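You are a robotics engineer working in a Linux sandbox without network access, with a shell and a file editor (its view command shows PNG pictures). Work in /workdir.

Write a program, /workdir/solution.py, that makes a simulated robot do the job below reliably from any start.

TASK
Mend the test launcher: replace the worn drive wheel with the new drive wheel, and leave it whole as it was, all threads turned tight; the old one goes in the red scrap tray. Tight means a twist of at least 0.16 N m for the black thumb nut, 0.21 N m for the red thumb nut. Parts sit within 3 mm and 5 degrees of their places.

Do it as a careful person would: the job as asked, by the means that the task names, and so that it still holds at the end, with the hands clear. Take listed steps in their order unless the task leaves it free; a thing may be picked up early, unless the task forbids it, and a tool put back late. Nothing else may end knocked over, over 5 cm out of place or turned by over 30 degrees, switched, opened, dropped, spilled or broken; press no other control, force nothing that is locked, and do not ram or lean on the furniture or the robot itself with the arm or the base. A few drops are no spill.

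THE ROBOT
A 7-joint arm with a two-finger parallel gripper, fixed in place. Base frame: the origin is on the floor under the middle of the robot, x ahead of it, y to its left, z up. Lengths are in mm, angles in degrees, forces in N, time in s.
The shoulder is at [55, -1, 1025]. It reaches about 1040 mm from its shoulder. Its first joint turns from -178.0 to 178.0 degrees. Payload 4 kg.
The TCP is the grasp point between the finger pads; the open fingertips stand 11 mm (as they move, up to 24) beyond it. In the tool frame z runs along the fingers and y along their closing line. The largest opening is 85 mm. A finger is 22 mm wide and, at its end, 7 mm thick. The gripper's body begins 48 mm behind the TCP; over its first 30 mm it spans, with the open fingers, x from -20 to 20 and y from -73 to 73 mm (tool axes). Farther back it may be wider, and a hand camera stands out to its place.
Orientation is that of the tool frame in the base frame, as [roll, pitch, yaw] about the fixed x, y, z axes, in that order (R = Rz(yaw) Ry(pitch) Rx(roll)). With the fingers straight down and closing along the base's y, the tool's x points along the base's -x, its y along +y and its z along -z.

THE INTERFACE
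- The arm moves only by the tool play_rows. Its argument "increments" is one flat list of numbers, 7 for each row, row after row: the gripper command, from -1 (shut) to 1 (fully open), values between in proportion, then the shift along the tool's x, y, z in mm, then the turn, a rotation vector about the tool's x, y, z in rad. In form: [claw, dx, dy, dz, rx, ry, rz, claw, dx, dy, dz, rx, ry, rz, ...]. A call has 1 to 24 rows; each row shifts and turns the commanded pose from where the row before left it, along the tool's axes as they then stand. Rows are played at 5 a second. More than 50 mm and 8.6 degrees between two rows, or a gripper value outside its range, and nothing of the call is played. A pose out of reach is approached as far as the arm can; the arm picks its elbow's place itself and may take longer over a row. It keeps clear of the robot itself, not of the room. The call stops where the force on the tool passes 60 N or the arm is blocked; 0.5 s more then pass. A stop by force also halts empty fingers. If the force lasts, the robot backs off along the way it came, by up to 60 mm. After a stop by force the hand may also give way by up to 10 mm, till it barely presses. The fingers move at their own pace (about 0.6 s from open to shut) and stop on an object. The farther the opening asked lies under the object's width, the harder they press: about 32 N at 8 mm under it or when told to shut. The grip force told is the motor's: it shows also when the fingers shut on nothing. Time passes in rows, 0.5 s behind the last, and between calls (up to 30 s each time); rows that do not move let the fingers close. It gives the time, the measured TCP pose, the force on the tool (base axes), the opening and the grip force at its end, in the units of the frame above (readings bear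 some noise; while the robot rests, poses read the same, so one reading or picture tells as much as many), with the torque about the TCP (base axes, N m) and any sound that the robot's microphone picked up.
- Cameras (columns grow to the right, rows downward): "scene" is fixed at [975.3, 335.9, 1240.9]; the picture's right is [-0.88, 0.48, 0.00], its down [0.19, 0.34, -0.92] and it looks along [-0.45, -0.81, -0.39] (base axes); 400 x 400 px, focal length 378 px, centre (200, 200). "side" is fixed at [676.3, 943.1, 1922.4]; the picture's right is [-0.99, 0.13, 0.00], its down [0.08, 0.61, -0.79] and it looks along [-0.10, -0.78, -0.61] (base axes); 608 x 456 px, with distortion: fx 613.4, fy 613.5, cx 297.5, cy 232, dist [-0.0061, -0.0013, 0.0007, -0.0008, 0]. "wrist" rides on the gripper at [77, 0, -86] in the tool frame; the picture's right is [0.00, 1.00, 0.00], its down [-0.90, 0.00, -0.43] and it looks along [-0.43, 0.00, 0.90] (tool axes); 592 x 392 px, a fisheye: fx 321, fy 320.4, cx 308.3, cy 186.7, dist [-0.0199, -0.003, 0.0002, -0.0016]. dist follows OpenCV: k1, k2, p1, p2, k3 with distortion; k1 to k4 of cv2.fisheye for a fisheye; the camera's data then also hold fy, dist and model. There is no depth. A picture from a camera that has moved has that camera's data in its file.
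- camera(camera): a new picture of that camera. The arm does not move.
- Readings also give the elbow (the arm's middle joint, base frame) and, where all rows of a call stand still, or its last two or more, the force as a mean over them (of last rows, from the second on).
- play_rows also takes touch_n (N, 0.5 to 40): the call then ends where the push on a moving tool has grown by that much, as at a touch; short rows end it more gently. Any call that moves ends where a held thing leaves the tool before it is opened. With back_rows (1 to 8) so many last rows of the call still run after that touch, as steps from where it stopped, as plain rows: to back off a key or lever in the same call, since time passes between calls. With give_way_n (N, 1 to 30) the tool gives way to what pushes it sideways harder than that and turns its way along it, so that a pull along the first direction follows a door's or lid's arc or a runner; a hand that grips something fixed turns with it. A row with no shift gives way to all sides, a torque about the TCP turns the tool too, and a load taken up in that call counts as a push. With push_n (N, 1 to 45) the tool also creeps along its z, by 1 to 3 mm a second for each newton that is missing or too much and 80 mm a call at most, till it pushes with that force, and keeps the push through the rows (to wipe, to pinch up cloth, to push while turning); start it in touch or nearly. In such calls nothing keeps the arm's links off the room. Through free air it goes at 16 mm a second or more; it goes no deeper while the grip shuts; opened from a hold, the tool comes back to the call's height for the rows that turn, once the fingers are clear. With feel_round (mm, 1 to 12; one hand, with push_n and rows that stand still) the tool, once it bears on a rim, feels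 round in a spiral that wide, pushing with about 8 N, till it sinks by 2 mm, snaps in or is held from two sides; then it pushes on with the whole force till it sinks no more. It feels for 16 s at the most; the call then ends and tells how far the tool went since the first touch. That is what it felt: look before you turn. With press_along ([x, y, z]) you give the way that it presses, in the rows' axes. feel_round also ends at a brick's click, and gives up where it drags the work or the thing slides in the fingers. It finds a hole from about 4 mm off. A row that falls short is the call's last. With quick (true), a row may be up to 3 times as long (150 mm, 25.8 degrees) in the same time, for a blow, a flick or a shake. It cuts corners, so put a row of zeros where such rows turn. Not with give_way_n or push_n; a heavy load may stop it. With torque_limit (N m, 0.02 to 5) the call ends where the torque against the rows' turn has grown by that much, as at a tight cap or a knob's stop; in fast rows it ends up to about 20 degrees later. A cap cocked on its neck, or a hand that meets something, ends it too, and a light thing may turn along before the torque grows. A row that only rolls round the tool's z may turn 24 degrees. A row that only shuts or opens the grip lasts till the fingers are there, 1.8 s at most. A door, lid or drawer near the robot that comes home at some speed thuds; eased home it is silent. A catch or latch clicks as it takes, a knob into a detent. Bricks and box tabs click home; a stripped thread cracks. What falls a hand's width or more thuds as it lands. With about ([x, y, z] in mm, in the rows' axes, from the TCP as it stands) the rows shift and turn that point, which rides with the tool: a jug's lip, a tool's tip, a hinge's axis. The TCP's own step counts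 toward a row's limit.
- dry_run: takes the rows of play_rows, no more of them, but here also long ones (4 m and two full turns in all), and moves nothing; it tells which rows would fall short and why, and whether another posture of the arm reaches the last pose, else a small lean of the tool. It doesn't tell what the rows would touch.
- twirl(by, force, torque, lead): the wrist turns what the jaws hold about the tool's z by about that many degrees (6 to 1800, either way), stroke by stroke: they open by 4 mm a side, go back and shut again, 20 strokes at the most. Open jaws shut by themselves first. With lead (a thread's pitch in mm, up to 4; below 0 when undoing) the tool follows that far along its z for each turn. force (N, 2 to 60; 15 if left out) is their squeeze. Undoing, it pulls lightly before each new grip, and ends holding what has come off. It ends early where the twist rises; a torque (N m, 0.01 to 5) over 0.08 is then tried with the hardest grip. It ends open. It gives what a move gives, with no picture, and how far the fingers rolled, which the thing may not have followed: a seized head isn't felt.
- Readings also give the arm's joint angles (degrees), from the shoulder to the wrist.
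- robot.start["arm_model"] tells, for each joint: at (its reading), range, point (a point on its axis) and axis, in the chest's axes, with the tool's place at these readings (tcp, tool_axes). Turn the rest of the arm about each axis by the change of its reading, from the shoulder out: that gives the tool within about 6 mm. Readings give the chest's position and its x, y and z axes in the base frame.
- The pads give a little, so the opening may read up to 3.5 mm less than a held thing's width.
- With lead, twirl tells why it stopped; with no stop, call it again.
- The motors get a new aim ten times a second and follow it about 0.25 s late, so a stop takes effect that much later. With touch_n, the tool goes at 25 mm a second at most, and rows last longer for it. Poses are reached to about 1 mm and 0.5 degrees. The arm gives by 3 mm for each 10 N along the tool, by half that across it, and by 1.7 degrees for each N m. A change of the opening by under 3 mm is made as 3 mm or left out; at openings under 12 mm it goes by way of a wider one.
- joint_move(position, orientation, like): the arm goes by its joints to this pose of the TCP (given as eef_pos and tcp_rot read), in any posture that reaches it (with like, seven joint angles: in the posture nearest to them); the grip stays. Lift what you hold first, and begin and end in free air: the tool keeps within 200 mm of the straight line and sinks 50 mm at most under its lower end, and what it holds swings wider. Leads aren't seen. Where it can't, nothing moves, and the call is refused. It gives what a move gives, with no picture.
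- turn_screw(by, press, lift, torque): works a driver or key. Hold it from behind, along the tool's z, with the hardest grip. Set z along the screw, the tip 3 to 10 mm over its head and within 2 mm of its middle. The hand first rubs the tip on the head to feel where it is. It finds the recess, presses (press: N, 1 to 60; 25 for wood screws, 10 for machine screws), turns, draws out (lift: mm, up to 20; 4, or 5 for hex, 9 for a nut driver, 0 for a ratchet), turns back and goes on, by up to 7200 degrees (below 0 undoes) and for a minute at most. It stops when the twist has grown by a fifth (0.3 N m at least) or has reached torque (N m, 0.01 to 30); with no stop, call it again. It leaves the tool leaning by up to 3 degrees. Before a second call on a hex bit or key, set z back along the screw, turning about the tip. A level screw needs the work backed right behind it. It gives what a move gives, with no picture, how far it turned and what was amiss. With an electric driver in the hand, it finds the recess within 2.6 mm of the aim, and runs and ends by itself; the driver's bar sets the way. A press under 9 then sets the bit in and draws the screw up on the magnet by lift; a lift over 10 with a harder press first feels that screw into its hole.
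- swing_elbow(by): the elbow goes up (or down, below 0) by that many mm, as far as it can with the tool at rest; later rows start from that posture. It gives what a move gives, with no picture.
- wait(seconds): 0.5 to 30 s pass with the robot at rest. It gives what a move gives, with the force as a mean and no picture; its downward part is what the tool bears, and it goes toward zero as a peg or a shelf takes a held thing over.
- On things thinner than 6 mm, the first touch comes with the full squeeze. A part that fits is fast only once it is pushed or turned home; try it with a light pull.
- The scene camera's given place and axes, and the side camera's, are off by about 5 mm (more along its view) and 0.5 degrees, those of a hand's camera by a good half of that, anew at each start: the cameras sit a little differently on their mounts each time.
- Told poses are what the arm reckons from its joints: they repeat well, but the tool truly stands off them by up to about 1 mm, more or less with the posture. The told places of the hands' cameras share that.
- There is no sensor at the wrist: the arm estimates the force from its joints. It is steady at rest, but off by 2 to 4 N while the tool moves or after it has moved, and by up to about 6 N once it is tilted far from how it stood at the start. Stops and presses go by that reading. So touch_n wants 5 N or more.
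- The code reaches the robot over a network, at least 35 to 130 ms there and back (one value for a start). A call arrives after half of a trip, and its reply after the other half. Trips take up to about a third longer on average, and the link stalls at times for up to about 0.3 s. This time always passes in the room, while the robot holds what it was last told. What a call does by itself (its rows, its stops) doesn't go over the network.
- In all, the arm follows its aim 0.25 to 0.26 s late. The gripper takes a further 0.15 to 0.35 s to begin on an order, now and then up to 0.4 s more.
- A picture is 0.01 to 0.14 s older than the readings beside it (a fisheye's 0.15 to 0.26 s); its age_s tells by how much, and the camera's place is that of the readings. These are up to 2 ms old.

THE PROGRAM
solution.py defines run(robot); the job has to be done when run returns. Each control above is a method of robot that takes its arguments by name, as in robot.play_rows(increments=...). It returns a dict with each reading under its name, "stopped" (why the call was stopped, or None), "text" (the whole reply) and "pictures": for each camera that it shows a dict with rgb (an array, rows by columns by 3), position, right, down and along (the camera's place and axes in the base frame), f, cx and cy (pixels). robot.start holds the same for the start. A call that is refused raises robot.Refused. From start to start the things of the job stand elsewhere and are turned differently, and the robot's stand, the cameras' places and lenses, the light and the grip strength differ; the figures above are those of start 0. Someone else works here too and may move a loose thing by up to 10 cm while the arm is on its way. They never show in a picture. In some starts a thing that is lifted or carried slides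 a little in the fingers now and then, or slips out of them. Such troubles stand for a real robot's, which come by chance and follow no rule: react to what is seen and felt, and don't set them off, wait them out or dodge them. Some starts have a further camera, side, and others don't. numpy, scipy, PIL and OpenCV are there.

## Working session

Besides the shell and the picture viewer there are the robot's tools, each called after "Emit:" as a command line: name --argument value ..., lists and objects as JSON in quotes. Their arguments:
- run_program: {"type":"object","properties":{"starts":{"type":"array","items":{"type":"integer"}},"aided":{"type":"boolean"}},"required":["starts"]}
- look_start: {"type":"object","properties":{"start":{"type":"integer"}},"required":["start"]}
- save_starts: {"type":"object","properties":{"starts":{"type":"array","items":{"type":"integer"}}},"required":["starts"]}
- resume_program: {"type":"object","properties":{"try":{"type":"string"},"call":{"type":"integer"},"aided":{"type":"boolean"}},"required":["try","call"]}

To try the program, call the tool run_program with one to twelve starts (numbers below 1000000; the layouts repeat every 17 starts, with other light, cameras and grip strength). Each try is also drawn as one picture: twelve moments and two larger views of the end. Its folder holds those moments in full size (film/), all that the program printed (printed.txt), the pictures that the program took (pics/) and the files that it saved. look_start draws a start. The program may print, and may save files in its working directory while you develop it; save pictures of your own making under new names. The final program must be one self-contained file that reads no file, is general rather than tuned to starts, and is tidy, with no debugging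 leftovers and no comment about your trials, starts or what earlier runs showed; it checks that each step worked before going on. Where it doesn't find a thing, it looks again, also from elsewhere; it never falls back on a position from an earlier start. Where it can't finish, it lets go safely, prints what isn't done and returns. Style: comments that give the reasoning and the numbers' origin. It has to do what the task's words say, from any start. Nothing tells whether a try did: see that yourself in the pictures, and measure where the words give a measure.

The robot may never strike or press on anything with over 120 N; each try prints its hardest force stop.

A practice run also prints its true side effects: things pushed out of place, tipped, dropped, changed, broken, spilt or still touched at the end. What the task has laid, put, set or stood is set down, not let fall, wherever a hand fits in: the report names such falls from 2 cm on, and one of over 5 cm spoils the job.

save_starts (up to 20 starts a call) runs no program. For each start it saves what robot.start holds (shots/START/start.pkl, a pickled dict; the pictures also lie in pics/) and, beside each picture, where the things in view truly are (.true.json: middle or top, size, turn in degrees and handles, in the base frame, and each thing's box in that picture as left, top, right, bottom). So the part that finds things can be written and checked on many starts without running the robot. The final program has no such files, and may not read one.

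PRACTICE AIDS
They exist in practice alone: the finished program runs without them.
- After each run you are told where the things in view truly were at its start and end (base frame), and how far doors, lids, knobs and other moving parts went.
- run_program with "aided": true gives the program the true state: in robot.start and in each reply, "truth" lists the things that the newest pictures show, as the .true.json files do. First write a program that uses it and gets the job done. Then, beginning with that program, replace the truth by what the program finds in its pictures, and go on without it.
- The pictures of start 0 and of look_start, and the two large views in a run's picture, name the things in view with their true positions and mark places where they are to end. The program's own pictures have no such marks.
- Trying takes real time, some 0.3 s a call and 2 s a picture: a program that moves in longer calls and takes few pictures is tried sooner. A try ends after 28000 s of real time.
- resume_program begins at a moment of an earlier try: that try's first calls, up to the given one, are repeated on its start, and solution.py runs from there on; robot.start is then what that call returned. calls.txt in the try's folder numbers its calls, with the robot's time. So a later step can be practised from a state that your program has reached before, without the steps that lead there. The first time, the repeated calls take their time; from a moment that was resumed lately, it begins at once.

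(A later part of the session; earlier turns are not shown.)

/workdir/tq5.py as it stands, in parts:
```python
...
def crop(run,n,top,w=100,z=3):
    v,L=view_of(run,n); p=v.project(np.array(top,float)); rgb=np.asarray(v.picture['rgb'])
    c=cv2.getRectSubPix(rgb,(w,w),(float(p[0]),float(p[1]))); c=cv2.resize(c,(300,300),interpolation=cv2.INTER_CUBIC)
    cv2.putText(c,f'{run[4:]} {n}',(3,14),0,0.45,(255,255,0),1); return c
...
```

```bash
cd /workdir && python3 -c "
from PIL import Image, ImageDraw
import glob
fs=sorted(glob.glob('runs/039_start*/film.png'))
im0=Image.open(fs[0]); print(im0.size)
W,H=604,400
for part in (0,1):
    m=Image.new('RGB',(W*3,H*2))
    for i,f in enumerate(fs[part*6:part*6+6]):
        c=Image.open(f).convert('RGB').crop((658,600,1262,1000))
        ImageDraw.Draw(c).text((5,5),f.split('/')[1],fill=(255,255,0))
        m.paste(c,((i%3)*W,(i//3)*H))
    m.save(f'v/ends{part}.png')
"; ls runs/039_start146; ls runs/039_start146/pics | tail -5; for s in 141 142 144 146; do echo == $s; cat runs/039_start$s/printed.txt; done
```

```text
(1280, 1000)
calls.txt
film
film.png
pics
printed.txt
solution.py
478_wrist.png
539_wrist.json
539_wrist.png
552_wrist.json
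552_wrist.png
== 141
Step: find the launcher, the new wheel and the tray.
Step: take off the red nuts and the guard.
Step: take the worn wheel off and put it in the tray.
Step: fit the new wheel and tighten the black nuts.
Trying again: the new wheel has shifted in the fingers.
Step: fit the guard and tighten the red nuts.
Done: the launcher is whole and tight with its new wheel; the worn one is in the tray.
== 142
Step: find the launcher, the new wheel and the tray.
Step: take off the red nuts and the guard.
Trying again: the part slipped out.
Step: take the worn wheel off and put it in the tray.
Step: fit the new wheel and tighten the black nuts.
Trying again: stopped in row 2: the held thing left the tool; the commanded pose is now the measured one.
Trying again: the new wheel has shifted in the fingers.
Step: fit the guard and tighten the red nuts.
Done: the launcher is whole and tight with its new wheel; the worn one is in the tray.
== 144
Step: find the launcher, the new wheel and the tray.
Step: take off the red nuts and the guard.
Step: take the worn wheel off and put it in the tray.
Step: fit the new wheel and tighten the black nuts.
Trying again: the jaws did not shut on the black nut.
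Step: fit the guard and tighten the red nuts.
Done: the launcher is whole and tight with its new wheel; the worn one is in the tray.
== 146
Step: find the launcher, the new wheel and the tray.
Step: take off the red nuts and the guard.
Step: take the worn wheel off and put it in the tray.
Step: fit the new wheel and tighten the black nuts.
Step: fit the guard and tighten the red nuts.
Trying again: stopped in row 2: the held thing left the tool; the commanded pose is now the measured one.
Done: the launcher is whole and tight with its new wheel; the worn one is in the tray.
```

```bash
cd /workdir && sed -n 420,900p solution.py
```

```text
    """The same yaw, within half a turn of the arm's bearing at the point."""
    return bearing(point) + wrap(yaw - bearing(point))


def joints(point, axes):
    """For a pose of the tool: the elbow at its highest, the wrist, and the wrist's bend and roll."""
    wrist = point - WRIST_BACK * axes[:, 2]
    span = np.linalg.norm(wrist - SHOULDER)
    out = (wrist - SHOULDER) / span
    up = (UP - out[2] * out) / np.sqrt(1 - out[2]**2)
    along = np.clip((UPPER_ARM**2 - FOREARM**2 + span**2) / (2 * span), 0, UPPER_ARM)
    elbow = SHOULDER + along * out + np.sqrt(UPPER_ARM**2 - along**2) * up
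    x, y, z = (wrist - elbow) @ axes
    return elbow, wrist, *np.degrees(np.arctan2([np.hypot(x, y), y], [z, x]))


def highest(point, axes):
    """The point, or the highest one under it that the TCP reaches; far down if there is none."""
    spare = WRIST_REACH**2 - apart(point - WRIST_BACK * axes[:, 2], SHOULDER)**2
    level = SHOULDER[2] + np.sqrt(spare) + WRIST_BACK * axes[2, 2] if spare > 0 else 0.0
    point = at_level(point, min(point[2], level))
    while point[2] > 0 and joints(point, axes)[2] > WRIST_BEND:
        point = point - 10 * UP
    return point


def fingertip(opening):
    """How far the tips stand beyond the TCP: 11 mm open, 24 shut, on links of 57.5 mm."""
    return np.sqrt(57.5**2 - (opening / 2 - 5.5)**2) - 33.0


def tipping_hold(before, after):
    """Where a part's middle goes in the jaws for a quarter turn from one lie to the next.

    At both leans the fingers' lowest corner is to stay 2 mm over the table. That fixes
    the place along two lines at right angles.
    """
    hold = np.zeros(3)
    for lean, kind in zip(TIPPING, (before, after)):
        down = -tool_axes(0, lean)[2]
        corner = np.array([11 * np.sign(down[0]), 0, fingertip(kind.girth)])
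        hold += (corner @ down + 2 - min(kind.waist, 15)) * down
    return hold


def strokes_for(travel):
    """How many whole strokes it takes to move a nut this far along its thread."""
    return int(max(travel, 0) / PITCH * 360 / STROKE)


def prism(x_from, x_to, section):
    """Points about 6 mm apart on the sides of a prism along the tool's x."""
    section = np.array(section, float)
    ring = np.vstack([np.linspace(a, b, int(np.linalg.norm(b - a) / 6) + 2)
                      for a, b in zip(section, np.roll(section, 1, axis=0))])
    slices = np.linspace(x_from, x_to, int((x_to - x_from) / 6) + 2)
    return np.array([(x, *yz) for x in slices for yz in ring])


def fingers(opening):
    """Pads, knuckles, links and palm in the tool frame, traced in the hand camera's picture."""
    y, z = opening / 2, fingertip(opening)
    half = [prism(-11, 11, [(y, z), (y + 7, z), (y + 13, z - 35), (y, z - 38)]),
            prism(-14, 14, [(y + 2, z - 35), (y + 14, z - 33), (y + 32, z - 47),
                            (y + 32, z - 57), (y + 2, z - 53)]),
            prism(-20, 20, [(y + 1, z - 41), (y + 14, z - 41), (20, -77), (6, -77)]),
            prism(-12, 12, [(y + 19, z - 51), (y + 32, z - 47), (73, -72), (60, -90), (30, -80)])]
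    palm = prism(-33, 33, [(-40, -72), (40, -72), (40, -100), (-40, -100)])
    return half + [body * [1, -1, 1] for body in half] + [palm]


def hand(opening):
    """Points on the whole hand: fingers, camera, plug box, the arm's own camera and the wrist."""
    boxes = ((33, 102, 25, -74, -115), (-68, -33, 24, -76, -118),
             (33, 82, 48, -130, -160), (-44, 44, 44, -100, -360))
    bodies = [prism(x_from, x_to, [(-y, near), (y, near), (y, far), (-y, far)])
              for x_from, x_to, y, near, far in boxes]
    return np.vstack(fingers(opening) + bodies[:-1] + [bodies[-1][::5]])


class Arm:
    """Turns places into rows. Rows count from the commanded pose, so that is kept here."""

    def __init__(self, robot):
        self.robot = robot
        self.reading = robot.start
        self.gap = 85.0  # the opening asked for
        self.resume()

    @property
    def tcp(self):
        return np.array(self.reading["eef_pos"], float)

    @property
    def axes(self):
        return Rotation.from_euler("xyz", self.reading["tcp_rot"], degrees=True).as_matrix()

    @property
    def opening(self):
        return self.reading["opening"]

    @property
    def down(self):
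        """Straight down, in the tool's axes."""
        return (-self.axes[2]).tolist()

    def resume(self):
        """After a stop the robot goes on from the measured pose."""
        self.aim, self.aim_axes = self.tcp, self.axes
        # The pose leaves whole turns open; the last joint tells which way the hand is wound.
        wound = bearing(self.aim) + self.reading["joint angles"][6]
        self.yaw = wound + wrap(np.degrees(np.arctan2(self.axes[0, 1], -self.axes[1, 1])) - wound)
        self.lean = np.degrees(np.arcsin(self.axes[2, 0]))

    def row(self, shift=(0, 0, 0), turn=(0, 0, 0)):
        """The next row. The robot takes shifts in tenths of a millimetre, so the aim does too."""
        shift, turn = np.round(shift, 1), np.round(turn, 4)
        self.aim = self.aim + self.aim_axes @ shift
        self.aim_axes = self.aim_axes @ Rotation.from_rotvec(turn).as_matrix()
        return [self.gap / 42.5 - 1, *shift, *turn]

    def rows_to(self, point, yaw, lean, step=40.0):
        """The rows of a straight move, within the 50 mm and 8.6 degrees that a row may have."""
        count = 1 + int(max(np.linalg.norm(point - self.aim) / step,
                            np.hypot(yaw - self.yaw, lean - self.lean) / 7.5))
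        poses = np.linspace([*self.aim, self.yaw, self.lean], [*point, yaw, lean], count + 1)[1:]
        self.yaw, self.lean = yaw, lean
        return [self.row((pose[:3] - self.aim) @ self.aim_axes,
                         Rotation.from_matrix(self.aim_axes.T @ tool_axes(*pose[3:])).as_rotvec())
                for pose in poses]

    def play(self, rows, **options):
        """Play rows; tell why they were stopped, if they were."""
        for first in range(0, len(rows), 24):
            numbers = [float(number) for row in rows[first:first + 24] for number in row]
            self.reading = self.robot.play_rows(increments=numbers, **options)
            if self.reading["stopped"] or "out of reach" in self.reading["text"]:
                self.resume()
                return self.reading["stopped"] or "the arm fell short"
        return None

    def run(self, rows, **options):
        """Play rows that should meet nothing."""
        stopped = self.play(rows, **options)
        if stopped:
            raise Setback(stopped)

    def go(self, point, step=34.0, **options):
        """A straight move that may be stopped."""
        return self.play(self.rows_to(point, self.yaw, self.lean, step), **options)

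    def move(self, point, yaw=None, lean=None, step=34.0, **options):
        """A straight move that should meet nothing."""
        yaw, lean = self.yaw if yaw is None else yaw, self.lean if lean is None else lean
        self.run(self.rows_to(point, yaw, lean, step), **options)

    def centre(self, point):
        """Work off the millimetre by which friction in the joints leaves the tool off its aim."""
        for _ in range(4):
            miss = point - self.tcp
            if apart(point, self.tcp) < 0.3 and abs(miss[2]) < 0.7:
                return
            self.move(self.aim + 0.7 * miss)

    def feel_down(self, level):
        """Go down at 10 mm/s; tell whether something stopped the tool above that level."""
        return self.go(at_level(self.aim, level), step=2.0, touch_n=7) is not None

    def jaws(self, gap):
        self.gap = gap
        self.play([self.row()])

    def stroke(self, way, let_go=True):
        """Grip a nut and turn it, following its thread (way 1 tightens); open and turn back."""
        roll = np.array([0, 0, way * np.radians(STROKE) / 15])
        leads = np.diff(np.round(np.linspace(0, way * PITCH * STROKE / 360, 16), 1))
        self.gap, self.yaw = 0.0, self.yaw - way * STROKE
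        self.run([self.row()] + [self.row((0, 0, lead), roll) for lead in leads])
        if let_go:
            self.gap, self.yaw = NUT_CLEAR, self.yaw + way * STROKE
            self.run([self.row()] + [self.row(turn=-roll) for _ in leads])

    def wring(self):
        """Turn a nut on by a stroke, in short steps; tell whether it stood fast and the pads slipped.

        The torque reading is too noisy to tell 0.2 N m from none. But when the pads ride up from
        the nut's flats onto its corners, the opening grows by 2 mm, and that takes about 0.8 N m.
        """
        self.jaws(0.0)
        narrowest = self.opening
        for _ in range(int(STROKE / 10)):
            self.move(self.aim, self.yaw - 10)
            narrowest = min(narrowest, self.opening)
            if self.opening > narrowest + 1.3:
                return True
        return False

    def lift_elbow(self):
        """The elbow drifts aside as the hand turns, toward walls and things; bring it back up."""
        if np.linalg.norm(joints(self.tcp, self.axes)[0] - self.reading["elbow"]) > 130:
            self.reading = self.robot.swing_elbow(by=200)

    def swing_to(self, yaw, lean):
        """By the joints into the plain posture, elbow up and no joint twisted, facing along yaw."""
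        angles = Rotation.from_matrix(tool_axes(yaw, lean)).as_euler("xyz", degrees=True)
        self.reading = self.robot.joint_move(position=resting(yaw).tolist(), orientation=angles.tolist(),
                                             like=[float(yaw), 20, 0, 70, 0, 60, 0])
        self.resume()

    def picture(self):
        # A picture is up to 0.26 s old, so the arm first stands still for longer than that.
        self.play([self.row()] * 2)
        return self.robot.camera(camera="wrist")["pictures"]["wrist"]


# ------------------------------------------------------------------ the table

class Table:
    """A plan of the table: where it has been seen bare, and how high the rest may stand."""

    CELL = 4.0
    TALLEST = 280.0  # a little over the leaflets that stand on it

    def __init__(self, middle):
        self.points = plan_grid(middle, 560.0, self.CELL)
        self.bare = np.zeros(self.points.shape[:2], bool)
        self.bounds = None  # round the seen table and the robot; beyond them walls may stand

    @property
    def level(self):
        return self.points[0, 0, 2]

    def note(self, view, things):
        """Take in what a view from above shows between the known things."""
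        steep = apart(self.points, view.origin) < 1.4 * (view.origin[2] - self.level)
        between = view.less([thing.hull(3.0) for thing in things]).open
        seen = steep & (view.sample(between, self.points) > 0.99)
        self.bare[seen] = view.sample(view.colours["green"], self.points)[seen] > 0.5
        inside = np.float32([SHOULDER, *self.points[self.room(self.bare) > 10]])
        self.bounds = cv2.convexHull(inside[:, :2].copy())

    def strain(self, point, axes):
        """0 for an easy pose; 3 near a wall; 1 near a joint's stop, or where two joints line up."""
        elbow, wrist, bend, roll = joints(point, axes)
        # The wrist is 45 mm in radius.
        if self.bounds is not None and cv2.pointPolygonTest(self.bounds, tuple(wrist[:2]), True) < 45:
            return 3
        forward = (elbow - SHOULDER) @ turned(bearing(wrist))[:, 0]
        folded = np.linalg.norm(wrist - SHOULDER) < 280
        return int(folded or forward < 90 or bend < 15 or abs(roll) > 150)

    def room(self, mask):
        """For each cell, the distance to the nearest one outside the mask."""
        return cv2.distanceTransform(mask.astype(np.uint8), cv2.DIST_L2, 5) * self.CELL

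    def covered(self, things, margin):
        return np.any([thing.distance(self.points) < margin for thing in things], axis=0)

    def tops(self, things, margin=0.0):
        """The levels of the known things, each widened by the margin."""
        tops = np.full(self.bare.shape, self.level)
        for thing in things:
            for shape in (thing.kind.face, *thing.kind.marks):
                edge, top = thing.distance(self.points, shape), thing.top[2] + shape.rise
                if thing.kind is TRAY:
                    top = np.where(edge < -TRAY_WALL - margin, self.level + TRAY_FLOOR, top)
                tops = np.where(edge < margin, np.maximum(tops, top), tops)
        return tops

    def heights(self, things, margin, slope, aside=()):
        """Levels to stay above. What is neither bare nor known rises at slope from its edge."""
        unknown = ~self.bare & ~self.covered([*things, *aside], 14.0)
        unknown = cv2.morphologyEx(unknown.astype(np.uint8), cv2.MORPH_OPEN, np.ones((3, 3), np.uint8))
        depth = self.room(unknown) - self.room(unknown == 0) + margin
        feared = self.level + np.minimum(slope * depth, self.TALLEST)
        return np.maximum(self.tops(things, margin), feared)

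    def at(self, plan, points):
        cells = np.round((points - self.points[0, 0])[..., :2] / self.CELL).astype(int)
        cells = np.clip(cells, 0, len(plan) - 1)
        return plan[cells[..., 1], cells[..., 0]]

    def clearings(self, things):
        """The roomiest places on the table, 35 mm apart or more."""
        room, places = self.room(self.bare & ~self.covered(things, 0.0)), []
        room[apart(self.points, SHOULDER) > 680] = 0
        while len(places) < 60 and room.max() > 35:
            places.append(self.points.reshape(-1, 3)[room.argmax()])
            room[apart(self.points, places[-1]) < 35] = 0
        return places

    def spot(self, part, things):
        """A place for the part: bare all round, near by and well within reach."""
        room = self.room(self.bare & ~self.covered(things, 0.0))
        half = (part.kind.face.length - part.kind.face.width / 2) / 2 * (not part.kind.round)
        spare = np.min([self.at(room, self.points + x * turned(part.yaw)[:, 0])
                        for x in np.linspace(-half, half, 9)], axis=0) - part.kind.face.width / 2
        # With 45 mm to spare the open fingers fit on any side; 15 mm will do on some.
        reach = apart(self.points, SHOULDER)
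        cost = apart(self.points, part.top) + 0.5 * reach + 12 * np.maximum(45 - spare, 0)
        cost[(spare < 15) | (reach < 330) | (reach > 670)] = np.inf
        if np.isinf(cost.min()):
            raise Setback("no bare place on the table")
        return self.points.reshape(-1, 3)[cost.argmin()] + part.kind.height * UP


# -------------------------------------------------------------------- the job

# Places to look from: along and across the launcher, and the camera's turn from facing it.
LOOKOUTS = ((170, -30, 0), (-170, -30, 0), (0, -30, 0),
            (-170, -60, -60), (0, 60, 0), (170, -60, 60), (0, -120, 0))
HOVER = 45.0   # over a grip: the camera sees the whole part, and near enough for 0.3 mm
ATTEMPTS = 8


class Job:
    def __init__(self, robot):
        self.robot = robot
        self.arm = Arm(robot)
        self.mount = np.zeros(6)
        self.table = None
        self.middle, self.yaw = None, 0.0  # the launcher's foot; its x runs along yaw
        self.frame = []                    # its fixed bodies
        self.seats = {}                    # where each of its parts belongs
        self.held = None
        self.hold, self.hold_yaw, self.hold_lean = None, 0.0, 0.0  # how it lies in the jaws
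        self.regripped = set()             # parts taken anew because they looked askew
        self.mirages = []                  # places where the jaws did not find what was seen
        self.guard = Part("guard", GUARD)
        self.red_nuts = [Part("red nut", RED_NUT) for _ in range(2)]
        self.black_nuts = [Part("black nut", BLACK_NUT) for _ in range(2)]
        self.wheels = [Part("wheel", WHEEL) for _ in range(2)]
        self.new_wheel = Part("new wheel", WHEEL)
        self.tray = Part("scrap tray", TRAY)

    # ---- what is known

    def on_launcher(self, x, y, height):
        return self.middle + turned(self.yaw) @ [x, y, height]

    def place_launcher(self, middle, yaw):
        """Lay out the whole launcher. Its y is made to point away from the robot."""
        self.middle, ahead = middle, bearing(middle) - 90
        self.yaw = ahead + wrap(yaw - ahead, 180)
        self.seats = {self.guard: self.on_launcher(0, 0, GUARD_TOP)}
        bodies = [(DECK, 0), (TABS, 0)]
        for i, side in enumerate((-1, 1)):
            self.seats[self.red_nuts[i]] = self.on_launcher(side * STUD_X, 0, RED_NUT_TOP)
            self.seats[self.black_nuts[i]] = self.on_launcher(side * SHAFT_X, 0, BLACK_NUT_TOP)
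            self.seats[self.wheels[i]] = self.on_launcher(side * SHAFT_X, 0, WHEEL_TOP)
            bodies += [(POST, side * STUD_X), (SHAFT, side * SHAFT_X)]
        self.frame = [Part("launcher", kind, self.on_launcher(x, 0, kind.height), self.yaw)
                      for kind, x in bodies]
        for part, seat in self.seats.items():
            part.top, part.yaw = seat, self.yaw
        self.table = Table(middle)

    def things(self, but=None):
        """All that stands at a known place."""
        parts = [self.guard, *self.red_nuts, *self.black_nuts, *self.wheels, self.new_wheel, self.tray]
        return self.frame + [p for p in parts if p.top is not None and p not in (but, self.held)]

    def on_pin(self, part):
        seat = self.seats.get(part)
        return seat is not None and apart(part.top, seat) < 3 and part.top[2] > seat[2] - 3

    def perch(self, part):
        """The level of a part's top, were it to stand on the end of its pin."""
        pin = STUD_TOP if part.upright in (GUARD, RED_NUT) else SHAFT_TOP
        return self.table.level + pin + part.upright.height

    def holding(self):
        """Whether a part is in the jaws. One that has slipped out is marked as lost."""
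        if self.held and self.arm.opening < self.held.kind.girth - 6:
            self.held.top, self.held = None, None
        return self.held is not None

    def check_hold(self):
        if not self.holding():
            raise Setback("the part slipped out")

    def carried(self):
        """The held part, where the hand now has it."""
        return Part(self.held.name, self.held.kind,
                    self.arm.tcp + self.arm.axes @ self.hold, self.arm.yaw + self.hold_yaw)

    # ---- looking

    def look(self, at_held=False):
        """A picture from the hand, less the fingers and, unless it is the subject, what they hold."""
        view = View(self.arm.picture(), self.mount)
        view = view.less([self.arm.tcp + body @ self.arm.axes.T for body in fingers(self.arm.opening)])
        if self.table and not at_held:
            view = view.less([self.carried().hull(3.0)] if self.held else [])
            self.table.note(view, self.things())
        return view

    def look_from(self, x, y, turn):
        """Look down from above all that stands on the table."""
        self.travel(self.on_launcher(x, y, Table.TALLEST + 25), self.yaw + 90 - turn, LOOK_DOWN)
        return self.look()

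    def find_launcher(self):
        """The fixed cameras give its bearing; the hand camera finds it from above."""
        usual = 750.0 + GUARD_TOP  # a bench's usual height is enough for a bearing
        matches = [match for name, picture in self.robot.start["pictures"].items() if name != "wrist"
                   for match in View(picture).launchers([usual])]
        ahead = bearing(max(matches, key=lambda match: match[0])[1] if matches else self.arm.tcp)
        for aside, lean in ((0, 40), (25, 40), (-25, 40), (0, 25), (50, 50)):
            self.arm.swing_to(ahead + aside, lean)
            view = self.look()
            for _, top, yaw in view.launchers(usual + np.arange(-120, 121, 30))[:4]:
                seen = view.fit(CLOSED_GUARD, top, yaw, span=10, depth=20)
                if seen.sure:
                    return self.place_launcher(seen.top - GUARD_TOP * UP, seen.yaw)
        raise Unfinished("the launcher is not to be seen")

    def touch(self, top, doubt):
        """Feel with the shut fingertips for the level of a nut's top."""
        self.arm.jaws(0.0)
        tips = fingertip(0.0)
        self.arm.move(top + (tips + doubt) * UP, lean=0.0)
        touched = self.arm.feel_down(top[2] + tips - doubt)
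        level = self.arm.tcp[2] - tips
        self.arm.move(self.arm.aim + 20 * UP)
        self.arm.jaws(85.0)
        if not touched:
            raise Setback("the fingertips met no nut")
        return level

    def measure_launcher(self):
        """Place the launcher to half a millimetre, and learn how the hand camera truly sits.

        A touch gives the level. Each red nut is then seen from three sides: the camera's
        error turns with the hand while the nut stays, so the two can be told apart.
        """
        overviews = [self.look_from(*lookout) for lookout in LOOKOUTS[:3]]
        seen = overviews[-1].fit(CLOSED_GUARD, self.guard.top, self.yaw, span=12, depth=20)
        if not seen.sure:
            raise Setback("the launcher is not where it seemed")
        self.place_launcher(seen.top - GUARD_TOP * UP, seen.yaw)
        studs = [nut.top for nut in self.red_nuts]
        self.travel(studs[0] + 90 * UP, self.yaw + 90, 0.0)
        level = self.touch(studs[0], 22.0)

        views = list(overviews)
        for stud, turns in zip(studs, ((0, -90, 90), (90, -90, 0))):
            for turn in turns:
                self.arm.move(at_level(stud, level + HOVER), bearing(stud) + turn, 0.0)
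                views.append(self.look())
        sightings = []
        for view, (i, stud) in itertools.product(views, enumerate(studs)):
            if apart(stud, view.origin) < 0.8 * (view.origin[2] - level):
                seen = view.fit(RED_NUT, at_level(stud, level), span=12)
                sightings += [(view, i, view.project(seen.top))] * bool(seen.sure)

        def misses(guess):
            # Weighted by what is to be expected: 0.5 px, and 3 mm and 0.3 degrees for the mount.
            pixels = []
            for view, i, pixel in sightings:
                view.remount(guess[:6])
                pixels += list(view.project(at_level(guess[6 + 2 * i:], level)) - pixel)
            return np.r_[np.array(pixels) / 0.5, guess[:3] / 3, guess[3:6] / 0.005]

        best = least_squares(misses, np.r_[np.zeros(6), studs[0][:2], studs[1][:2]],
                             loss="soft_l1", x_scale=[1] * 3 + [0.003] * 3 + [1] * 4).x
        span = best[8:] - best[6:8]
        if len(sightings) < 7 or abs(np.linalg.norm(span) - 2 * STUD_X) > 2:
            raise Setback("the views of the red nuts disagree")
        self.mount = best[:6]
        self.place_launcher(at_level(best[6:8] + span / 2, level - RED_NUT_TOP),
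                            np.degrees(np.arctan2(span[1], span[0])))
        for view in views:
            view.remount(self.mount)
        for view in overviews:
            self.table.note(view, self.things())
        return overviews

    def credible(self, place):
        """Whether the jaws have not already found this place empty."""
        return all(apart(place, mirage) > 12 for mirage in self.mirages)
```

```bash
cd /workdir && sed -n 900,1507p solution.py
```

```text
        return all(apart(place, mirage) > 12 for mirage in self.mirages)

    def sift(self, view, part):
        """The view with one mask for the part's colours, less what known things account for."""
        others = self.things(but=part)
        brass = ["yellow", "orange"] * part.kind.threaded
        known = {colour: [other for other in others if other.kind.colour == colour]
                 for colour in (part.kind.colour, *brass)}
        if part.upright is RED_NUT:  # its own shade of red shows even in the red tray
            known["scarlet"] = [other for other in others if other.upright is RED_NUT]
        masks = [view.colours[colour] * view.less([like.hull(3.0) for like in likes]).open
                 for colour, likes in known.items()]
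        return view.painted(part.kind.colour, np.max(masks, axis=0))

    def suspects(self, views, part):
        """Where the part may lie, on the table or on a known thing: places at its foot, best first."""
        table, blot, others = self.table, replace(part.upright, marks=()), self.things(but=part)
        shelves = {table.level + TRAY_FLOOR if other.kind is TRAY else other.top[2]
                   for other in others if blot.round and other.kind.face.size > 50}
        tops, found = table.tops(others, 3.0), []
        for view in views:
            view = self.sift(view, part)
            # A part that fell may show little of its colour, but on the table it is at least not green.
            on_table = view.less([other.hull(2.0) for other in others]).painted(
                blot.colour, (view.colours[blot.colour] + 1 - view.colours["green"]) / 2)
            for level, painted in [(table.level, on_table)] + [(shelf, view) for shelf in shelves]:
                near = at_level(view.origin, level + blot.height)
                for score, top, yaw in painted.search(blot, near, 1.3 * (view.origin[2] - near[2]), 8):
                    borne = np.any(abs(table.at(tops, plan_grid(top, 5, 5)) - level) < 1)
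                    # The table round it tells a part from its likeness on a leaflet.
                    if borne and (level > table.level or painted.table_round(blot, top, yaw) > 0.6):
                        likelihood = 1.0 if level == table.level else 0.7
                        found.append((score * likelihood, at_level(top, level)))
        places = []
        for _, foot in sorted(found, key=lambda match: -match[0]):
            if self.credible(foot) and all(np.linalg.norm(foot - place) > 25 for place in places):
                places.append(foot)
        return places

    def inspect(self, part, foot):
        """Look straight down at a place, and see whether the part lies there, and how."""
        part.top = None
        top = foot + part.kind.height * UP
        options = [(rise / 2, top + rise * UP - tool_axes(yaw, LOOK_DOWN) @ CAMERA, yaw, LOOK_DOWN)
                   for yaw in self.yaws(WHEEL, 0) for rise in (160, 200, 240)]
        if np.isinf(self.rate(options, 85.0, part).min()):
            return False
        self.travel(*self.stance(options, 85.0, part))
        view, tops = self.sift(self.look(), part), self.table.tops(self.things(), 2.0)
        sightings = {kind: view.find(kind, foot + kind.height * UP, 25.0)
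                     for kind in lies(part.upright)}
        # Whole circles leave no doubt, and a nut that shows its collar would pass for upright too.
        for kind in sorted(sightings, key=lambda kind: kind.face.arched):
            seen = sightings[kind]
            # Where a known thing stands, it is that thing that has been seen.
            if seen and self.table.at(tops, seen.top) < foot[2] + 6:
                # The guard's ends look alike; it is taken to have turned the shorter way.
                part.yaw = seen.yaw if kind.face.arched else part.yaw + wrap(seen.yaw - part.yaw, 180)
                part.kind, part.top = kind, seen.top
                return True
        return False

    def spot_on_pin(self, views, part):
        """Search along a part's own pin: what slips out over it drops back, or catches on it."""
        kind, seat = part.upright.pinned, self.seats[part]
        tops = seat + np.arange(0.0, self.perch(part) - seat[2] + 1)[:, None] * UP
        axes = np.array([turned(self.yaw)] * len(tops))
        clearness = np.nansum([view.edges(kind, tops, axes, 1.5) for view in views], axis=(0, 1))
        top = tops[np.argmax(clearness)]
        fits = [view.fit(kind, top, self.yaw, span=3) for view in views]
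        # In the hand's shadow a bare hub looks as dark as a black nut, but not in every view.
        found = (any(seen.sure and apart(seen.top, top) < 3 for seen in fits)
                 and all(seen.colour > 0.45 for seen in fits if seen.edges))
        if found:
            part.kind, part.top, part.yaw = part.upright, top, self.yaw
        return found

    def locate(self, part, views=()):
        """Look for a part: in the views at hand, then afresh from above, then from further places."""
        part.top = None
        for lookouts in ((), LOOKOUTS[:3], LOOKOUTS[3:]):
            views = [self.look_from(*lookout) for lookout in lookouts] or views
            has_pin = part in self.seats and self.credible(self.seats[part])
            if views and has_pin and self.spot_on_pin(views, part):
                return
            if any(self.inspect(part, foot) for foot in self.suspects(views, part)[:4]):
                return
        self.mirages.clear()
        raise Setback(f"the {part.name} is not to be seen")

    def find_worn_wheel(self):
        """Tell the worn wheel by its brown, dull tyre; give its index."""
        for turn in (0, 40, -40):
            self.travel(self.on_launcher(0, -40, 200), self.yaw + 90 + turn, 10.0)
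            view = self.look()
            wear = [view.tint(WORN_WHEEL, wheel.top) - view.tint(WHEEL, wheel.top)
                    for wheel in self.wheels]
            if max(wear) > 0 and min(wear) < -0.4:
                return int(np.argmax(wear))
        raise Unfinished("neither wheel looks worn beside the other")

    # ---- moving among things

    def plan(self, corners, level):
        """A way along (x, y, yaw, lean) corners that ends at that level, or as high as is needed.

        Gives how badly it suits, its poses, and the level that clears everything at its end.
        """
        arm = self.arm
        body = hand(arm.opening if self.held else 85.0)
        if self.held:
            body = np.vstack([body, (self.carried().hull() - arm.tcp) @ arm.axes])
        heights = self.table.heights(self.things(), 10.0, 2.5, [self.held] if self.held else [])
        poses = [corners[0]]
        for a, b in zip(corners, corners[1:]):
            rows = 1 + int(max(apart(a, b) / 32, np.hypot(*(b - a)[2:]) / 7))
            poses += list(np.linspace(a, b, 2 * rows + 1)[1:])  # each row is checked midway too
        axes = [tool_axes(*pose[2:]) for pose in poses]
        bodies = [at_level(pose, 0) + body @ a.T for pose, a in zip(poses, axes)]
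        clear = np.array([np.max(self.table.at(heights, b) - b[:, 2]) + 15 for b in bodies])
        # The way keeps low, for what slips then has not far to fall: it has ramps, and no dips.
        needs = np.maximum(clear, [arm.aim[2], *clear[1:-1], level])
        steps = np.arange(len(poses))
        ramps = np.max(needs - 11 * np.maximum(abs(steps[:, None] - steps) - 1, 0), axis=1)
        levels = np.minimum(np.maximum.accumulate(ramps), np.maximum.accumulate(ramps[::-1])[::-1])
        places = np.array([highest(at_level(pose, z), a) for pose, z, a in zip(poses, levels, axes)])
        # Far out the arm cannot keep the level; most of the 15 mm to spare may go for that.
        short = clear - places[:, 2]
        blocked = short.max() > max(short[0], 12)
        trouble = np.inf if blocked else sum(map(self.table.strain, places, axes))
        return trouble, [(place, *pose[2:]) for place, pose in zip(places, poses)][::2], clear[-1]

    def travel(self, point, yaw, lean):
        """Up, across and down to the point, or to as near above it as is clear."""
        arm = self.arm
        ends = [np.r_[arm.aim[:2], arm.yaw, arm.lean], np.r_[point[:2], unwound(yaw, point), lean]]
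        ways = [self.plan(ends, point[2])]
        if ways[0][0]:
            # The straight way is awkward; the hand may turn while upright and nearer to the robot.
            hub = SHOULDER[:2]
            inner = [np.r_[hub + (end[:2] - hub) * min(520 / apart(end, hub), 1), end[2], 0]
                     for end in ends]
            ways.append(self.plan([ends[0], *inner, ends[1]], point[2]))
        trouble, poses, clear = min(ways, key=lambda way: way[0])
        if np.isinf(trouble):
            raise Setback("the arm cannot reach over what is in the way")
        if poses[0][0][2] > arm.aim[2] + 1:
            arm.move(poses[0][0])
        if not self.held:
            arm.gap = 85.0  # wide open, the fingers hide least from the camera
        arm.lift_elbow()
        arm.run([row for pose in poses[1:] for row in arm.rows_to(*pose)])
        arm.lift_elbow()
        if arm.aim[2] > max(clear, point[2]) + 1:
            arm.move(at_level(point, max(clear, point[2])))

    def untwist(self):
        """Should the shoulder or the wrist have flipped over, undo that by the joints, high up."""
        arm, safe = self.arm, self.table.level + Table.TALLEST
        _, shoulder, upper_roll, _, lower_roll, wrist, _ = arm.reading["joint angles"]
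        if shoulder < -25 or wrist < 0 or abs(upper_roll) > 100 or abs(lower_roll) > 135:
            arm.go(highest(at_level(arm.aim, safe + 50), arm.axes))
            if arm.tcp[2] < safe:
                with contextlib.suppress(Setback):
                    self.travel(resting(bearing(arm.aim)), arm.yaw, arm.lean)
            if arm.tcp[2] > safe:
                arm.swing_to(bearing(arm.aim), LOOK_DOWN)

    def rate(self, options, opening, part):
        """To each (cost, TCP, yaw, lean) add what it lacks in room and reach; inf if it cannot be."""
        # Each grade asks for more room, and takes unknown things to be steeper: from
        # a leaning leaflet (68 degrees) to a wall.
        others, itself = self.things(but=part), [part] * (part.top is not None)
        grades = [self.table.heights(others, margin, slope, itself)
                  for margin, slope in ((2, 2.5), (6, 4), (10, 8), (14, 30))]
        body, costs = hand(opening), np.full(len(options), np.inf)
        for i, (cost, tcp, yaw, lean) in enumerate(options):
            axes, yaw = tool_axes(yaw, lean), unwound(yaw, tcp)
            if abs(yaw - bearing(tcp)) > SWING or self.table.strain(tcp, axes):
                continue
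            headroom = highest(tcp + 170 * UP, axes)[2] - tcp[2]
            if headroom > HOVER + 10:
                points = tcp + body @ axes.T
                grade = sum(np.all(points[:, 2] > self.table.at(plan, points) - 1) for plan in grades)
                costs[i] = (cost + (np.inf, 60, 25, 8, 0)[grade] + abs(yaw - self.arm.yaw) / 40
                            + max(self.table.level + 190 - tcp[2] - headroom, 0) / 6)
        return costs

    def stance(self, options, opening, part):
        """The TCP, yaw and lean of the best option."""
        costs = self.rate(options, opening, part)
        if np.isinf(costs.min(initial=np.inf)):
            raise Setback(f"no room for the hand at the {part.name}")
        _, tcp, yaw, lean = options[costs.argmin()]
        return tcp, unwound(yaw, tcp), lean

    def yaws(self, kind, yaw):
        """The hand's yaws for a part that lies at yaw."""
        return self.yaw + np.arange(0, 360, 15) if kind.round else (yaw, yaw + 180)

    @staticmethod
    def grip_point(part, yaw, lean):
        """Where the TCP goes so that the pads' ends take the part's sides."""
        kind = part.kind
        pad = (kind.bite + kind.crown) / 2  # from the tips to the middle of the patch that grips
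        corner = 11 * abs(np.sin(np.radians(lean)))  # a leaning finger's corner dips by this
        patch = part.top + (pad - kind.bite + corner) * UP
        return patch - (fingertip(kind.girth) - pad) * tool_axes(yaw, lean)[:, 2]

    def grips(self, part):
        """The plain ways to take a part, as (cost, TCP, yaw, lean)."""
        leans = (0, 8, 15, 22, 30, -8, -15, -25)
        asides = (0, 7, -7)  # beside a wall the pads may have to take it off their middle
        return [(abs(lean) + 6 * abs(aside),
                 self.grip_point(part, yaw, lean) + aside * turned(yaw)[:, 0], yaw, lean)
                for yaw, lean, aside in itertools.product(self.yaws(part.kind, part.yaw), leans, asides)]

    def drag(self, part):
        """Press on a part with the shut fingertips, and draw it away from what hems it in."""
        arm, table = self.arm, self.table
        goal = part.top - part.kind.height * UP
        room = table.room(abs(table.heights(self.things(but=part), 2.0, 2.5, [part]) - goal[2]) < 6)
        for _ in range(8):
            near = plan_grid(goal, table.CELL, table.CELL).reshape(-1, 3)
            goal = near[table.at(room, near).argmax()]
        way, crown = at_level(goal - part.top, 0), part.top + part.kind.crown * UP
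        poses = [(crown - tool_axes(yaw, lean) @ [-11 * np.sign(lean), 0, fingertip(0)], yaw, lean)
                 for yaw in self.yaws(WHEEL, 0) for lean in (0, 15, -15, 30)]
        # There must be room for the hand at both ends of the way.
        costs = self.rate([(abs(lean), tcp + way, yaw, lean) for tcp, yaw, lean in poses], 0.0, part)
        tcp, yaw, lean = self.stance([(cost, *pose) for cost, pose in zip(costs, poses)], 0.0, part)
        self.travel(tcp + HOVER * UP, yaw, lean)
        arm.jaws(0.0)
        arm.move(tcp + 12 * UP, step=8.0, touch_n=10)
        if arm.feel_down(tcp[2] - 6):
            arm.go(arm.aim + way, step=3.0, push_n=7, press_along=arm.down)
            arm.resume()
        arm.move(arm.aim + HOVER * UP)
        self.inspect(part, goal)

    def right(self, part, tries):
        """Bring a part that fell a quarter turn nearer to upright, or else to where that can be done.

        It is taken with the hand leaning one way and set down with the hand leaning the other.
        A nut that shows its collar comes onto its edge, collar to the wrist, and from there upright.
        """
        arm, order = self.arm, lies(part.upright)
        order = order[order.index(part.kind):]

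        def tip_grip(foot, yaw):
            hold = tool_axes(yaw, TIPPING[0]) @ tipping_hold(*order[:2])
            return 0, foot + order[0].waist * UP - hold, yaw, TIPPING[0]

        foot = part.top - part.kind.height * UP
        one_way = part.kind.face.arched and part.kind.threaded
        yaws = [part.yaw] if one_way else self.yaws(part.kind, part.yaw)
        options = [tip_grip(foot, yaw) for yaw in yaws]
        options += [(25 + 40 * tries + cost, *pose) for cost, *pose in self.grips(part)]
        tcp, yaw, lean = self.stance(options, part.kind.gape, part)
< truncated lines 260-273 >
...1:]:
            ahead = self.rate([tip_grip(*place) for place in places], part.kind.gape, part)
        options = [(cost + apart(place, foot) / 40,
                    place + order[0].waist * UP - tool_axes(yaw - back, lean) @ middle, yaw - back, lean)
                   for cost, (place, yaw) in zip(np.minimum(ahead, 25 if tipped else np.inf), places)]
        tcp, yaw, lean = self.stance(options, part.kind.girth + 12, part)
        self.travel(tcp + HOVER * UP, yaw, lean)
        self.set_down(tcp)
        part.kind = order[0]
        foot = at_level(arm.tcp + arm.axes @ middle, self.table.level)
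        part.top = foot + part.kind.height * UP
        self.travel(arm.aim + HOVER * UP, yaw, lean)
        self.inspect(part, foot)

    def seize(self, part):
        """Get a part into the jaws, upright, having seen it there a moment before."""
        for tries in range(10):
            if part.top is None:
                self.locate(part)
            pinned = self.on_pin(part)
            if pinned and part.kind.threaded:
                return self.unscrew(part)
            if not pinned and np.isinf(self.rate(self.grips(part), part.kind.gape, part).min()):
                self.drag(part)
                continue
            if part.kind != part.upright:
                self.right(part, tries // 3)
                continue
            tcp, yaw, lean = self.stance(self.grips(part), part.kind.gape, part)
            self.travel(tcp + HOVER * UP, yaw, lean)
            seen = self.look().fit(part.kind.pinned if pinned else part.kind, part.top, part.yaw, span=8)
            if not seen.sure:
                part.top = None
                continue
            shift, turn = seen.top - part.top, seen.yaw - part.yaw
            part.top, part.yaw = seen.top, seen.yaw
            if np.linalg.norm(shift) < 5:
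                self.lower(tcp + shift, yaw + turn, part.kind.gape)
                return self.grip(part)
        raise Setback(f"the {part.name} is not where it was seen")

    def lower(self, tcp, yaw, gape):
        """Lower the open fingers, feeling for what the pictures may have missed."""
        arm = self.arm
        arm.jaws(gape)
        arm.move(tcp + 26 * UP, yaw)
        arm.centre(tcp + 26 * UP)
        arm.move(arm.aim - 26 * UP, step=4.0, touch_n=10)
        arm.centre(tcp)

    def pinch(self, part):
        """Shut the jaws, and tell by their opening that the part is between them."""
        arm = self.arm
        arm.jaws(0.0)
        # The pads give, so the opening reads up to 3.5 mm under the part's width.
        if not -4.5 < arm.opening - part.kind.girth < 2.5:
            self.mirages.append(part.top)
            part.top = None
            raise Setback(f"the jaws did not shut on the {part.name}")
        self.mirages.clear()

    def grip(self, part):
        """Take hold of a part, and note how it lies in the jaws."""
        arm = self.arm
        self.pinch(part)
        self.held = part
        self.hold = arm.axes.T @ (part.top - arm.tcp) * [1, 0, 1]  # the jaws centre it across
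        self.hold_yaw, self.hold_lean = 180 * round((part.yaw - arm.yaw) / 180), arm.lean

    def release(self):
        """Open the jaws, and note where the part now stands."""
        part, lying = self.held, self.carried()
        part.top, part.yaw, self.held = lying.top, lying.yaw, None
        self.arm.jaws(part.kind.girth + 12)

    def surround(self, nut, yaw):
        """Bring the fingers straight down round a nut on its pin, and shut them on it."""
        tcp = self.grip_point(nut, yaw, 0)
        self.travel(tcp + HOVER * UP, yaw, 0.0)
        self.lower(tcp, yaw, nut.kind.gape)
        self.pinch(nut)

    def unscrew(self, nut):
        """Undo a nut until a light pull brings it up."""
        arm, loose = self.arm, self.seats[nut] + THREAD * UP
        first = bearing(loose) - STROKE / 2
        self.surround(nut, first)
        for strokes in (strokes_for(loose[2] - nut.top[2]) + 2, 2, 2, 3, 3):
            for count in range(strokes):
                arm.stroke(-1, let_go=count < strokes - 1)
            nut.top = at_level(loose, max(nut.top[2], loose[2]))
            self.grip(nut)
            rest = arm.aim
            if not arm.go(rest + 9 * UP, step=1.5, touch_n=10):
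                return
            self.check_hold()
            self.held = None
            arm.move(rest)
            arm.jaws(NUT_CLEAR)
            arm.move(rest, first)
        raise Unfinished(f"the {nut.name} does not come off")

    def take(self, part):
        """Pick a part up, from wherever it is."""
        self.seize(part)
        self.lift(self.perch(part) + 6 - self.carried().top[2] if self.on_pin(part) else 8.0)

    def lift(self, rise):
        """Begin to lift slowly, so that a snag stops the arm and nothing is wrenched."""
        arm, rest = self.arm, self.arm.aim
        snag = arm.go(rest + max(rise, 1) * UP, step=4.0, touch_n=30)
        self.check_hold()
        if snag:
            arm.go(rest, step=4.0, touch_n=40)
            self.release()
            raise Setback(snag)

    def carry_over(self, tops, yaw, leans=(0,)):
        """Carry the held part over one of these places; give the TCP that sets it down there."""
        part = self.held
        yaws = self.yaws(part.kind, yaw - self.hold_yaw)
        options = []
        for (rank, top), turn, tilt in itertools.product(enumerate(tops), yaws, leans):
            lean = self.hold_lean + tilt
            dip = part.kind.face.length / 2 * np.sin(np.radians(abs(tilt)))
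            cost = 3 * rank + 3 * abs(tilt) + 200 * (not part.kind.round and turn != yaws[0])
            options.append((cost, top + dip * UP - tool_axes(turn, lean) @ self.hold, turn, lean))
        tcp, turn, lean = self.stance(options, part.kind.girth + 12, part)
        self.travel(tcp + HOVER * UP, turn, lean)
        self.check_hold()
        return tcp

    def set_down(self, tcp):
        """Lower the held part until what is under it bears it; then let go."""
        arm = self.arm
        arm.move(tcp + 32 * UP)
        touched = arm.go(tcp + 10 * UP, step=5.0, touch_n=8) or arm.feel_down(tcp[2] - 12)
        self.check_hold()
        if not touched or arm.tcp[2] > tcp[2] + 12:
            raise Setback("something else is where the part was to stand")
        self.release()

    def park(self, part):
        """Set the held part down on a bare piece of the table."""
        for _ in range(3):
            things = self.things()
            if part.kind.round and self.on_pin(self.guard):
                # The long guard is the hardest to find room for, so its place is kept free.
                things.append(Part("guard", GUARD, self.table.spot(self.guard, things), self.guard.yaw))
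            lying = self.carried()
            top = self.table.spot(lying, things)
            tcp = self.carry_over([top], lying.yaw)
            self.look()
            lying.top = top
            if self.table.bare[lying.distance(self.table.points) < 8].mean() > 0.97:
                self.set_down(tcp)
                part.top = at_level(part.top, top[2])
                return
        raise Setback("the table is not bare where it was")

    # ---- the steps

    def remove(self, part):
        self.take(part)
        self.park(part)

    def lay_in_tray(self):
        """Set the held wheel down in the tray, which is looked at once more on the way."""
        tray, height = self.tray, self.table.level + TRAY_FLOOR + self.held.kind.height
        for _ in range(3):
            if tray.top is None:
                self.locate(tray)
            places = [at_level(tray.top, height) + x * turned(tray.yaw)[:, 0] for x in (0, 15, -15)]
            tcp = self.carry_over(places, 0, (0, 7, 14, 21))
            seen = self.look().fit(TRAY, tray.top, tray.yaw, span=8)
            if seen.sure and apart(seen.top, tray.top) < 6:
                return self.set_down(tcp)
            tray.top, tray.yaw = (seen.top, seen.yaw) if seen.sure else (None, 0.0)
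        raise Setback("the tray is not where it was seen")

    def in_tray(self, wheel):
        low = wheel.top[2] < self.table.level + TRAY_FLOOR + wheel.kind.height + 8
        inside = self.tray.top is not None and self.tray.distance(wheel.top) < -wheel.kind.girth / 2
        return low and inside

    def scrap(self, wheel):
        """Bring the worn wheel into the tray, and see that it lies there."""
        if wheel.top is None:
            self.locate(wheel)
        if not self.in_tray(wheel):
            self.take(wheel)
            self.lay_in_tray()
            self.travel(self.arm.aim + 60 * UP, self.arm.yaw, self.arm.lean)
            seen = self.look().fit(wheel.kind, wheel.top, span=10, depth=6)
            wheel.top = seen.top if seen.sure else None
            if not (seen.sure and self.in_tray(wheel)):
                raise Setback("the worn wheel is not seen in the tray")

    def check_lie(self):
        """See that the held part has not slid in the fingers; after one new grip, touch decides."""
        part, expected = self.held, self.carried()
        seen = self.look(at_held=True).fit(part.kind.pinned, expected.top, expected.yaw, span=6)
        if (seen.edges < 0.25 or apart(seen.top, expected.top) > 3) and part not in self.regripped:
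            self.regripped.add(part)
            raise Setback(f"the {part.name} has shifted in the fingers")

    def put_on(self, part):
        """Put a part over its pin, down to its seat or, if it is a nut, to its thread."""
        arm = self.arm
        rest = self.seats[part] + THREAD * UP * part.kind.threaded
        self.take(part)
        self.carry_over([rest], self.yaw)
        self.check_lie()
        tcp = rest - arm.aim_axes @ self.hold
        over = tcp + (self.perch(part) + 6 - rest[2]) * UP
        arm.move(over)
        arm.centre(over)
        for feel in (True, True, False):
            arm.feel_down(tcp[2] - 8)
            self.check_hold()
            above = self.carried().top[2] - rest[2]
            # Caught on the pin it stands 4 mm too high or more. Pressed, it may slide up in the pads.
            if -6 < above < 2.3:
                self.release()
                arm.resume()
                part.top, part.yaw = rest, self.yaw
                return
            if feel and above > 0:
                arm.play([arm.row()] * 5, push_n=8, feel_round=5, press_along=arm.down)
                arm.resume()
                arm.move(arm.aim + 1.5 * UP)
        arm.go(at_level(arm.aim, over[2]), step=4.0, touch_n=25)
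        arm.resume()
        raise Setback(f"the {part.name} stops {above:.0f} mm off its place")

    def tighten(self, nut):
        """Run a nut down its thread and turn it finger-tight; tell whether it came so."""
        arm, travel = self.arm, nut.top[2] - self.seats[nut][2]
        first = bearing(nut.top) + STROKE / 2
        self.surround(nut, first)
        seated = arm.aim - travel * UP
        for _ in range(strokes_for(travel)):
            arm.stroke(1)
        # As a rule one stroke more is enough, but the thread may have taken late.
        for _ in range(strokes_for(THREAD)):
            tight = arm.wring()
            arm.jaws(NUT_CLEAR)
            if tight:
                return True
            arm.move(seated, first)
        return False

    def fasten(self, nut):
        """Put a nut on, turn it tight, and feel that it sits as low as it should."""
        seat = self.seats[nut]
        if nut.top is None:
            self.locate(nut)
        if not self.on_pin(nut):
            self.put_on(nut)
        tight = self.tighten(nut)
        self.arm.move(self.arm.aim + 25 * UP, lean=0.0)
        above = self.touch(seat, 12.0) - seat[2]
        if not tight or abs(above) > 1.5:
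            nut.top = seat + max(above, 0) * UP
            self.take(nut)
            raise Setback(f"the {nut.name} did not come tight on its seat")
        nut.top = seat

    def persist(self, step, *parts):
        """Do a step; after a setback put down what is held and begin the step afresh."""
        for _ in range(ATTEMPTS):
            try:
                if not self.holding() and self.arm.gap == 0:
                    self.arm.jaws(min(self.arm.opening + 20, 85.0))  # they may have shut on a pin
                self.untwist()
                if self.holding():
                    self.park(self.held)
                return step(*parts)
            except Setback as setback:
                print(f"Trying again: {setback}.")
        raise Unfinished("it kept going wrong")

    def steps(self):
        """Do the job, naming each step before it begins."""
        yield "find the launcher, the new wheel and the tray"
        self.find_launcher()
        overviews = self.persist(self.measure_launcher)
        for part in (self.new_wheel, self.tray):
            self.persist(self.locate, part, overviews)
        yield "take off the red nuts and the guard"
        for part in (*self.red_nuts, self.guard):
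            self.persist(self.remove, part)
        yield "take the worn wheel off and put it in the tray"
        side = self.persist(self.find_worn_wheel)
        worn, nut = self.wheels[side], self.black_nuts[side]
        worn.name, worn.kind, worn.upright = "worn wheel", WORN_WHEEL, WORN_WHEEL
        self.persist(self.remove, nut)
        self.persist(self.scrap, worn)
        yield "fit the new wheel and tighten the black nuts"
        self.seats[self.new_wheel] = self.seats.pop(worn)
        self.persist(self.put_on, self.new_wheel)
        for nut in (nut, self.black_nuts[1 - side]):
            self.persist(self.fasten, nut)
        yield "fit the guard and tighten the red nuts"
        self.persist(self.put_on, self.guard)
        # Each red nut draws the guard down and so eases the other: they are gone over twice.
        for nut in self.red_nuts * 2:
            self.persist(self.fasten, nut)

    def withdraw(self):
        """Leave nothing in the hand, and the hand clear of everything."""
        arm = self.arm
        if self.holding():
            try:
                self.park(self.held)
            except Unfinished:
                if self.holding():
                    arm.feel_down(self.table.level)
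                    self.release()
        if self.table:
            arm.jaws(max(arm.gap, min(arm.opening + 12, 85.0)))
            arm.go(highest(at_level(arm.aim, self.table.level + Table.TALLEST + 40), arm.axes))


def run(robot):
    job, step = Job(robot), None
    try:
        for step in job.steps():
            print(f"Step: {step}.")
        print("Done: the launcher is whole and tight with its new wheel; the worn one is in the tray.")
    except (Unfinished, robot.Refused) as trouble:
        print(f"Not done: {step}, and all that follows it ({trouble}).")
    try:
        job.withdraw()
    except robot.Refused as trouble:
        print(f"Not done: taking the hand clear ({trouble}).")
```

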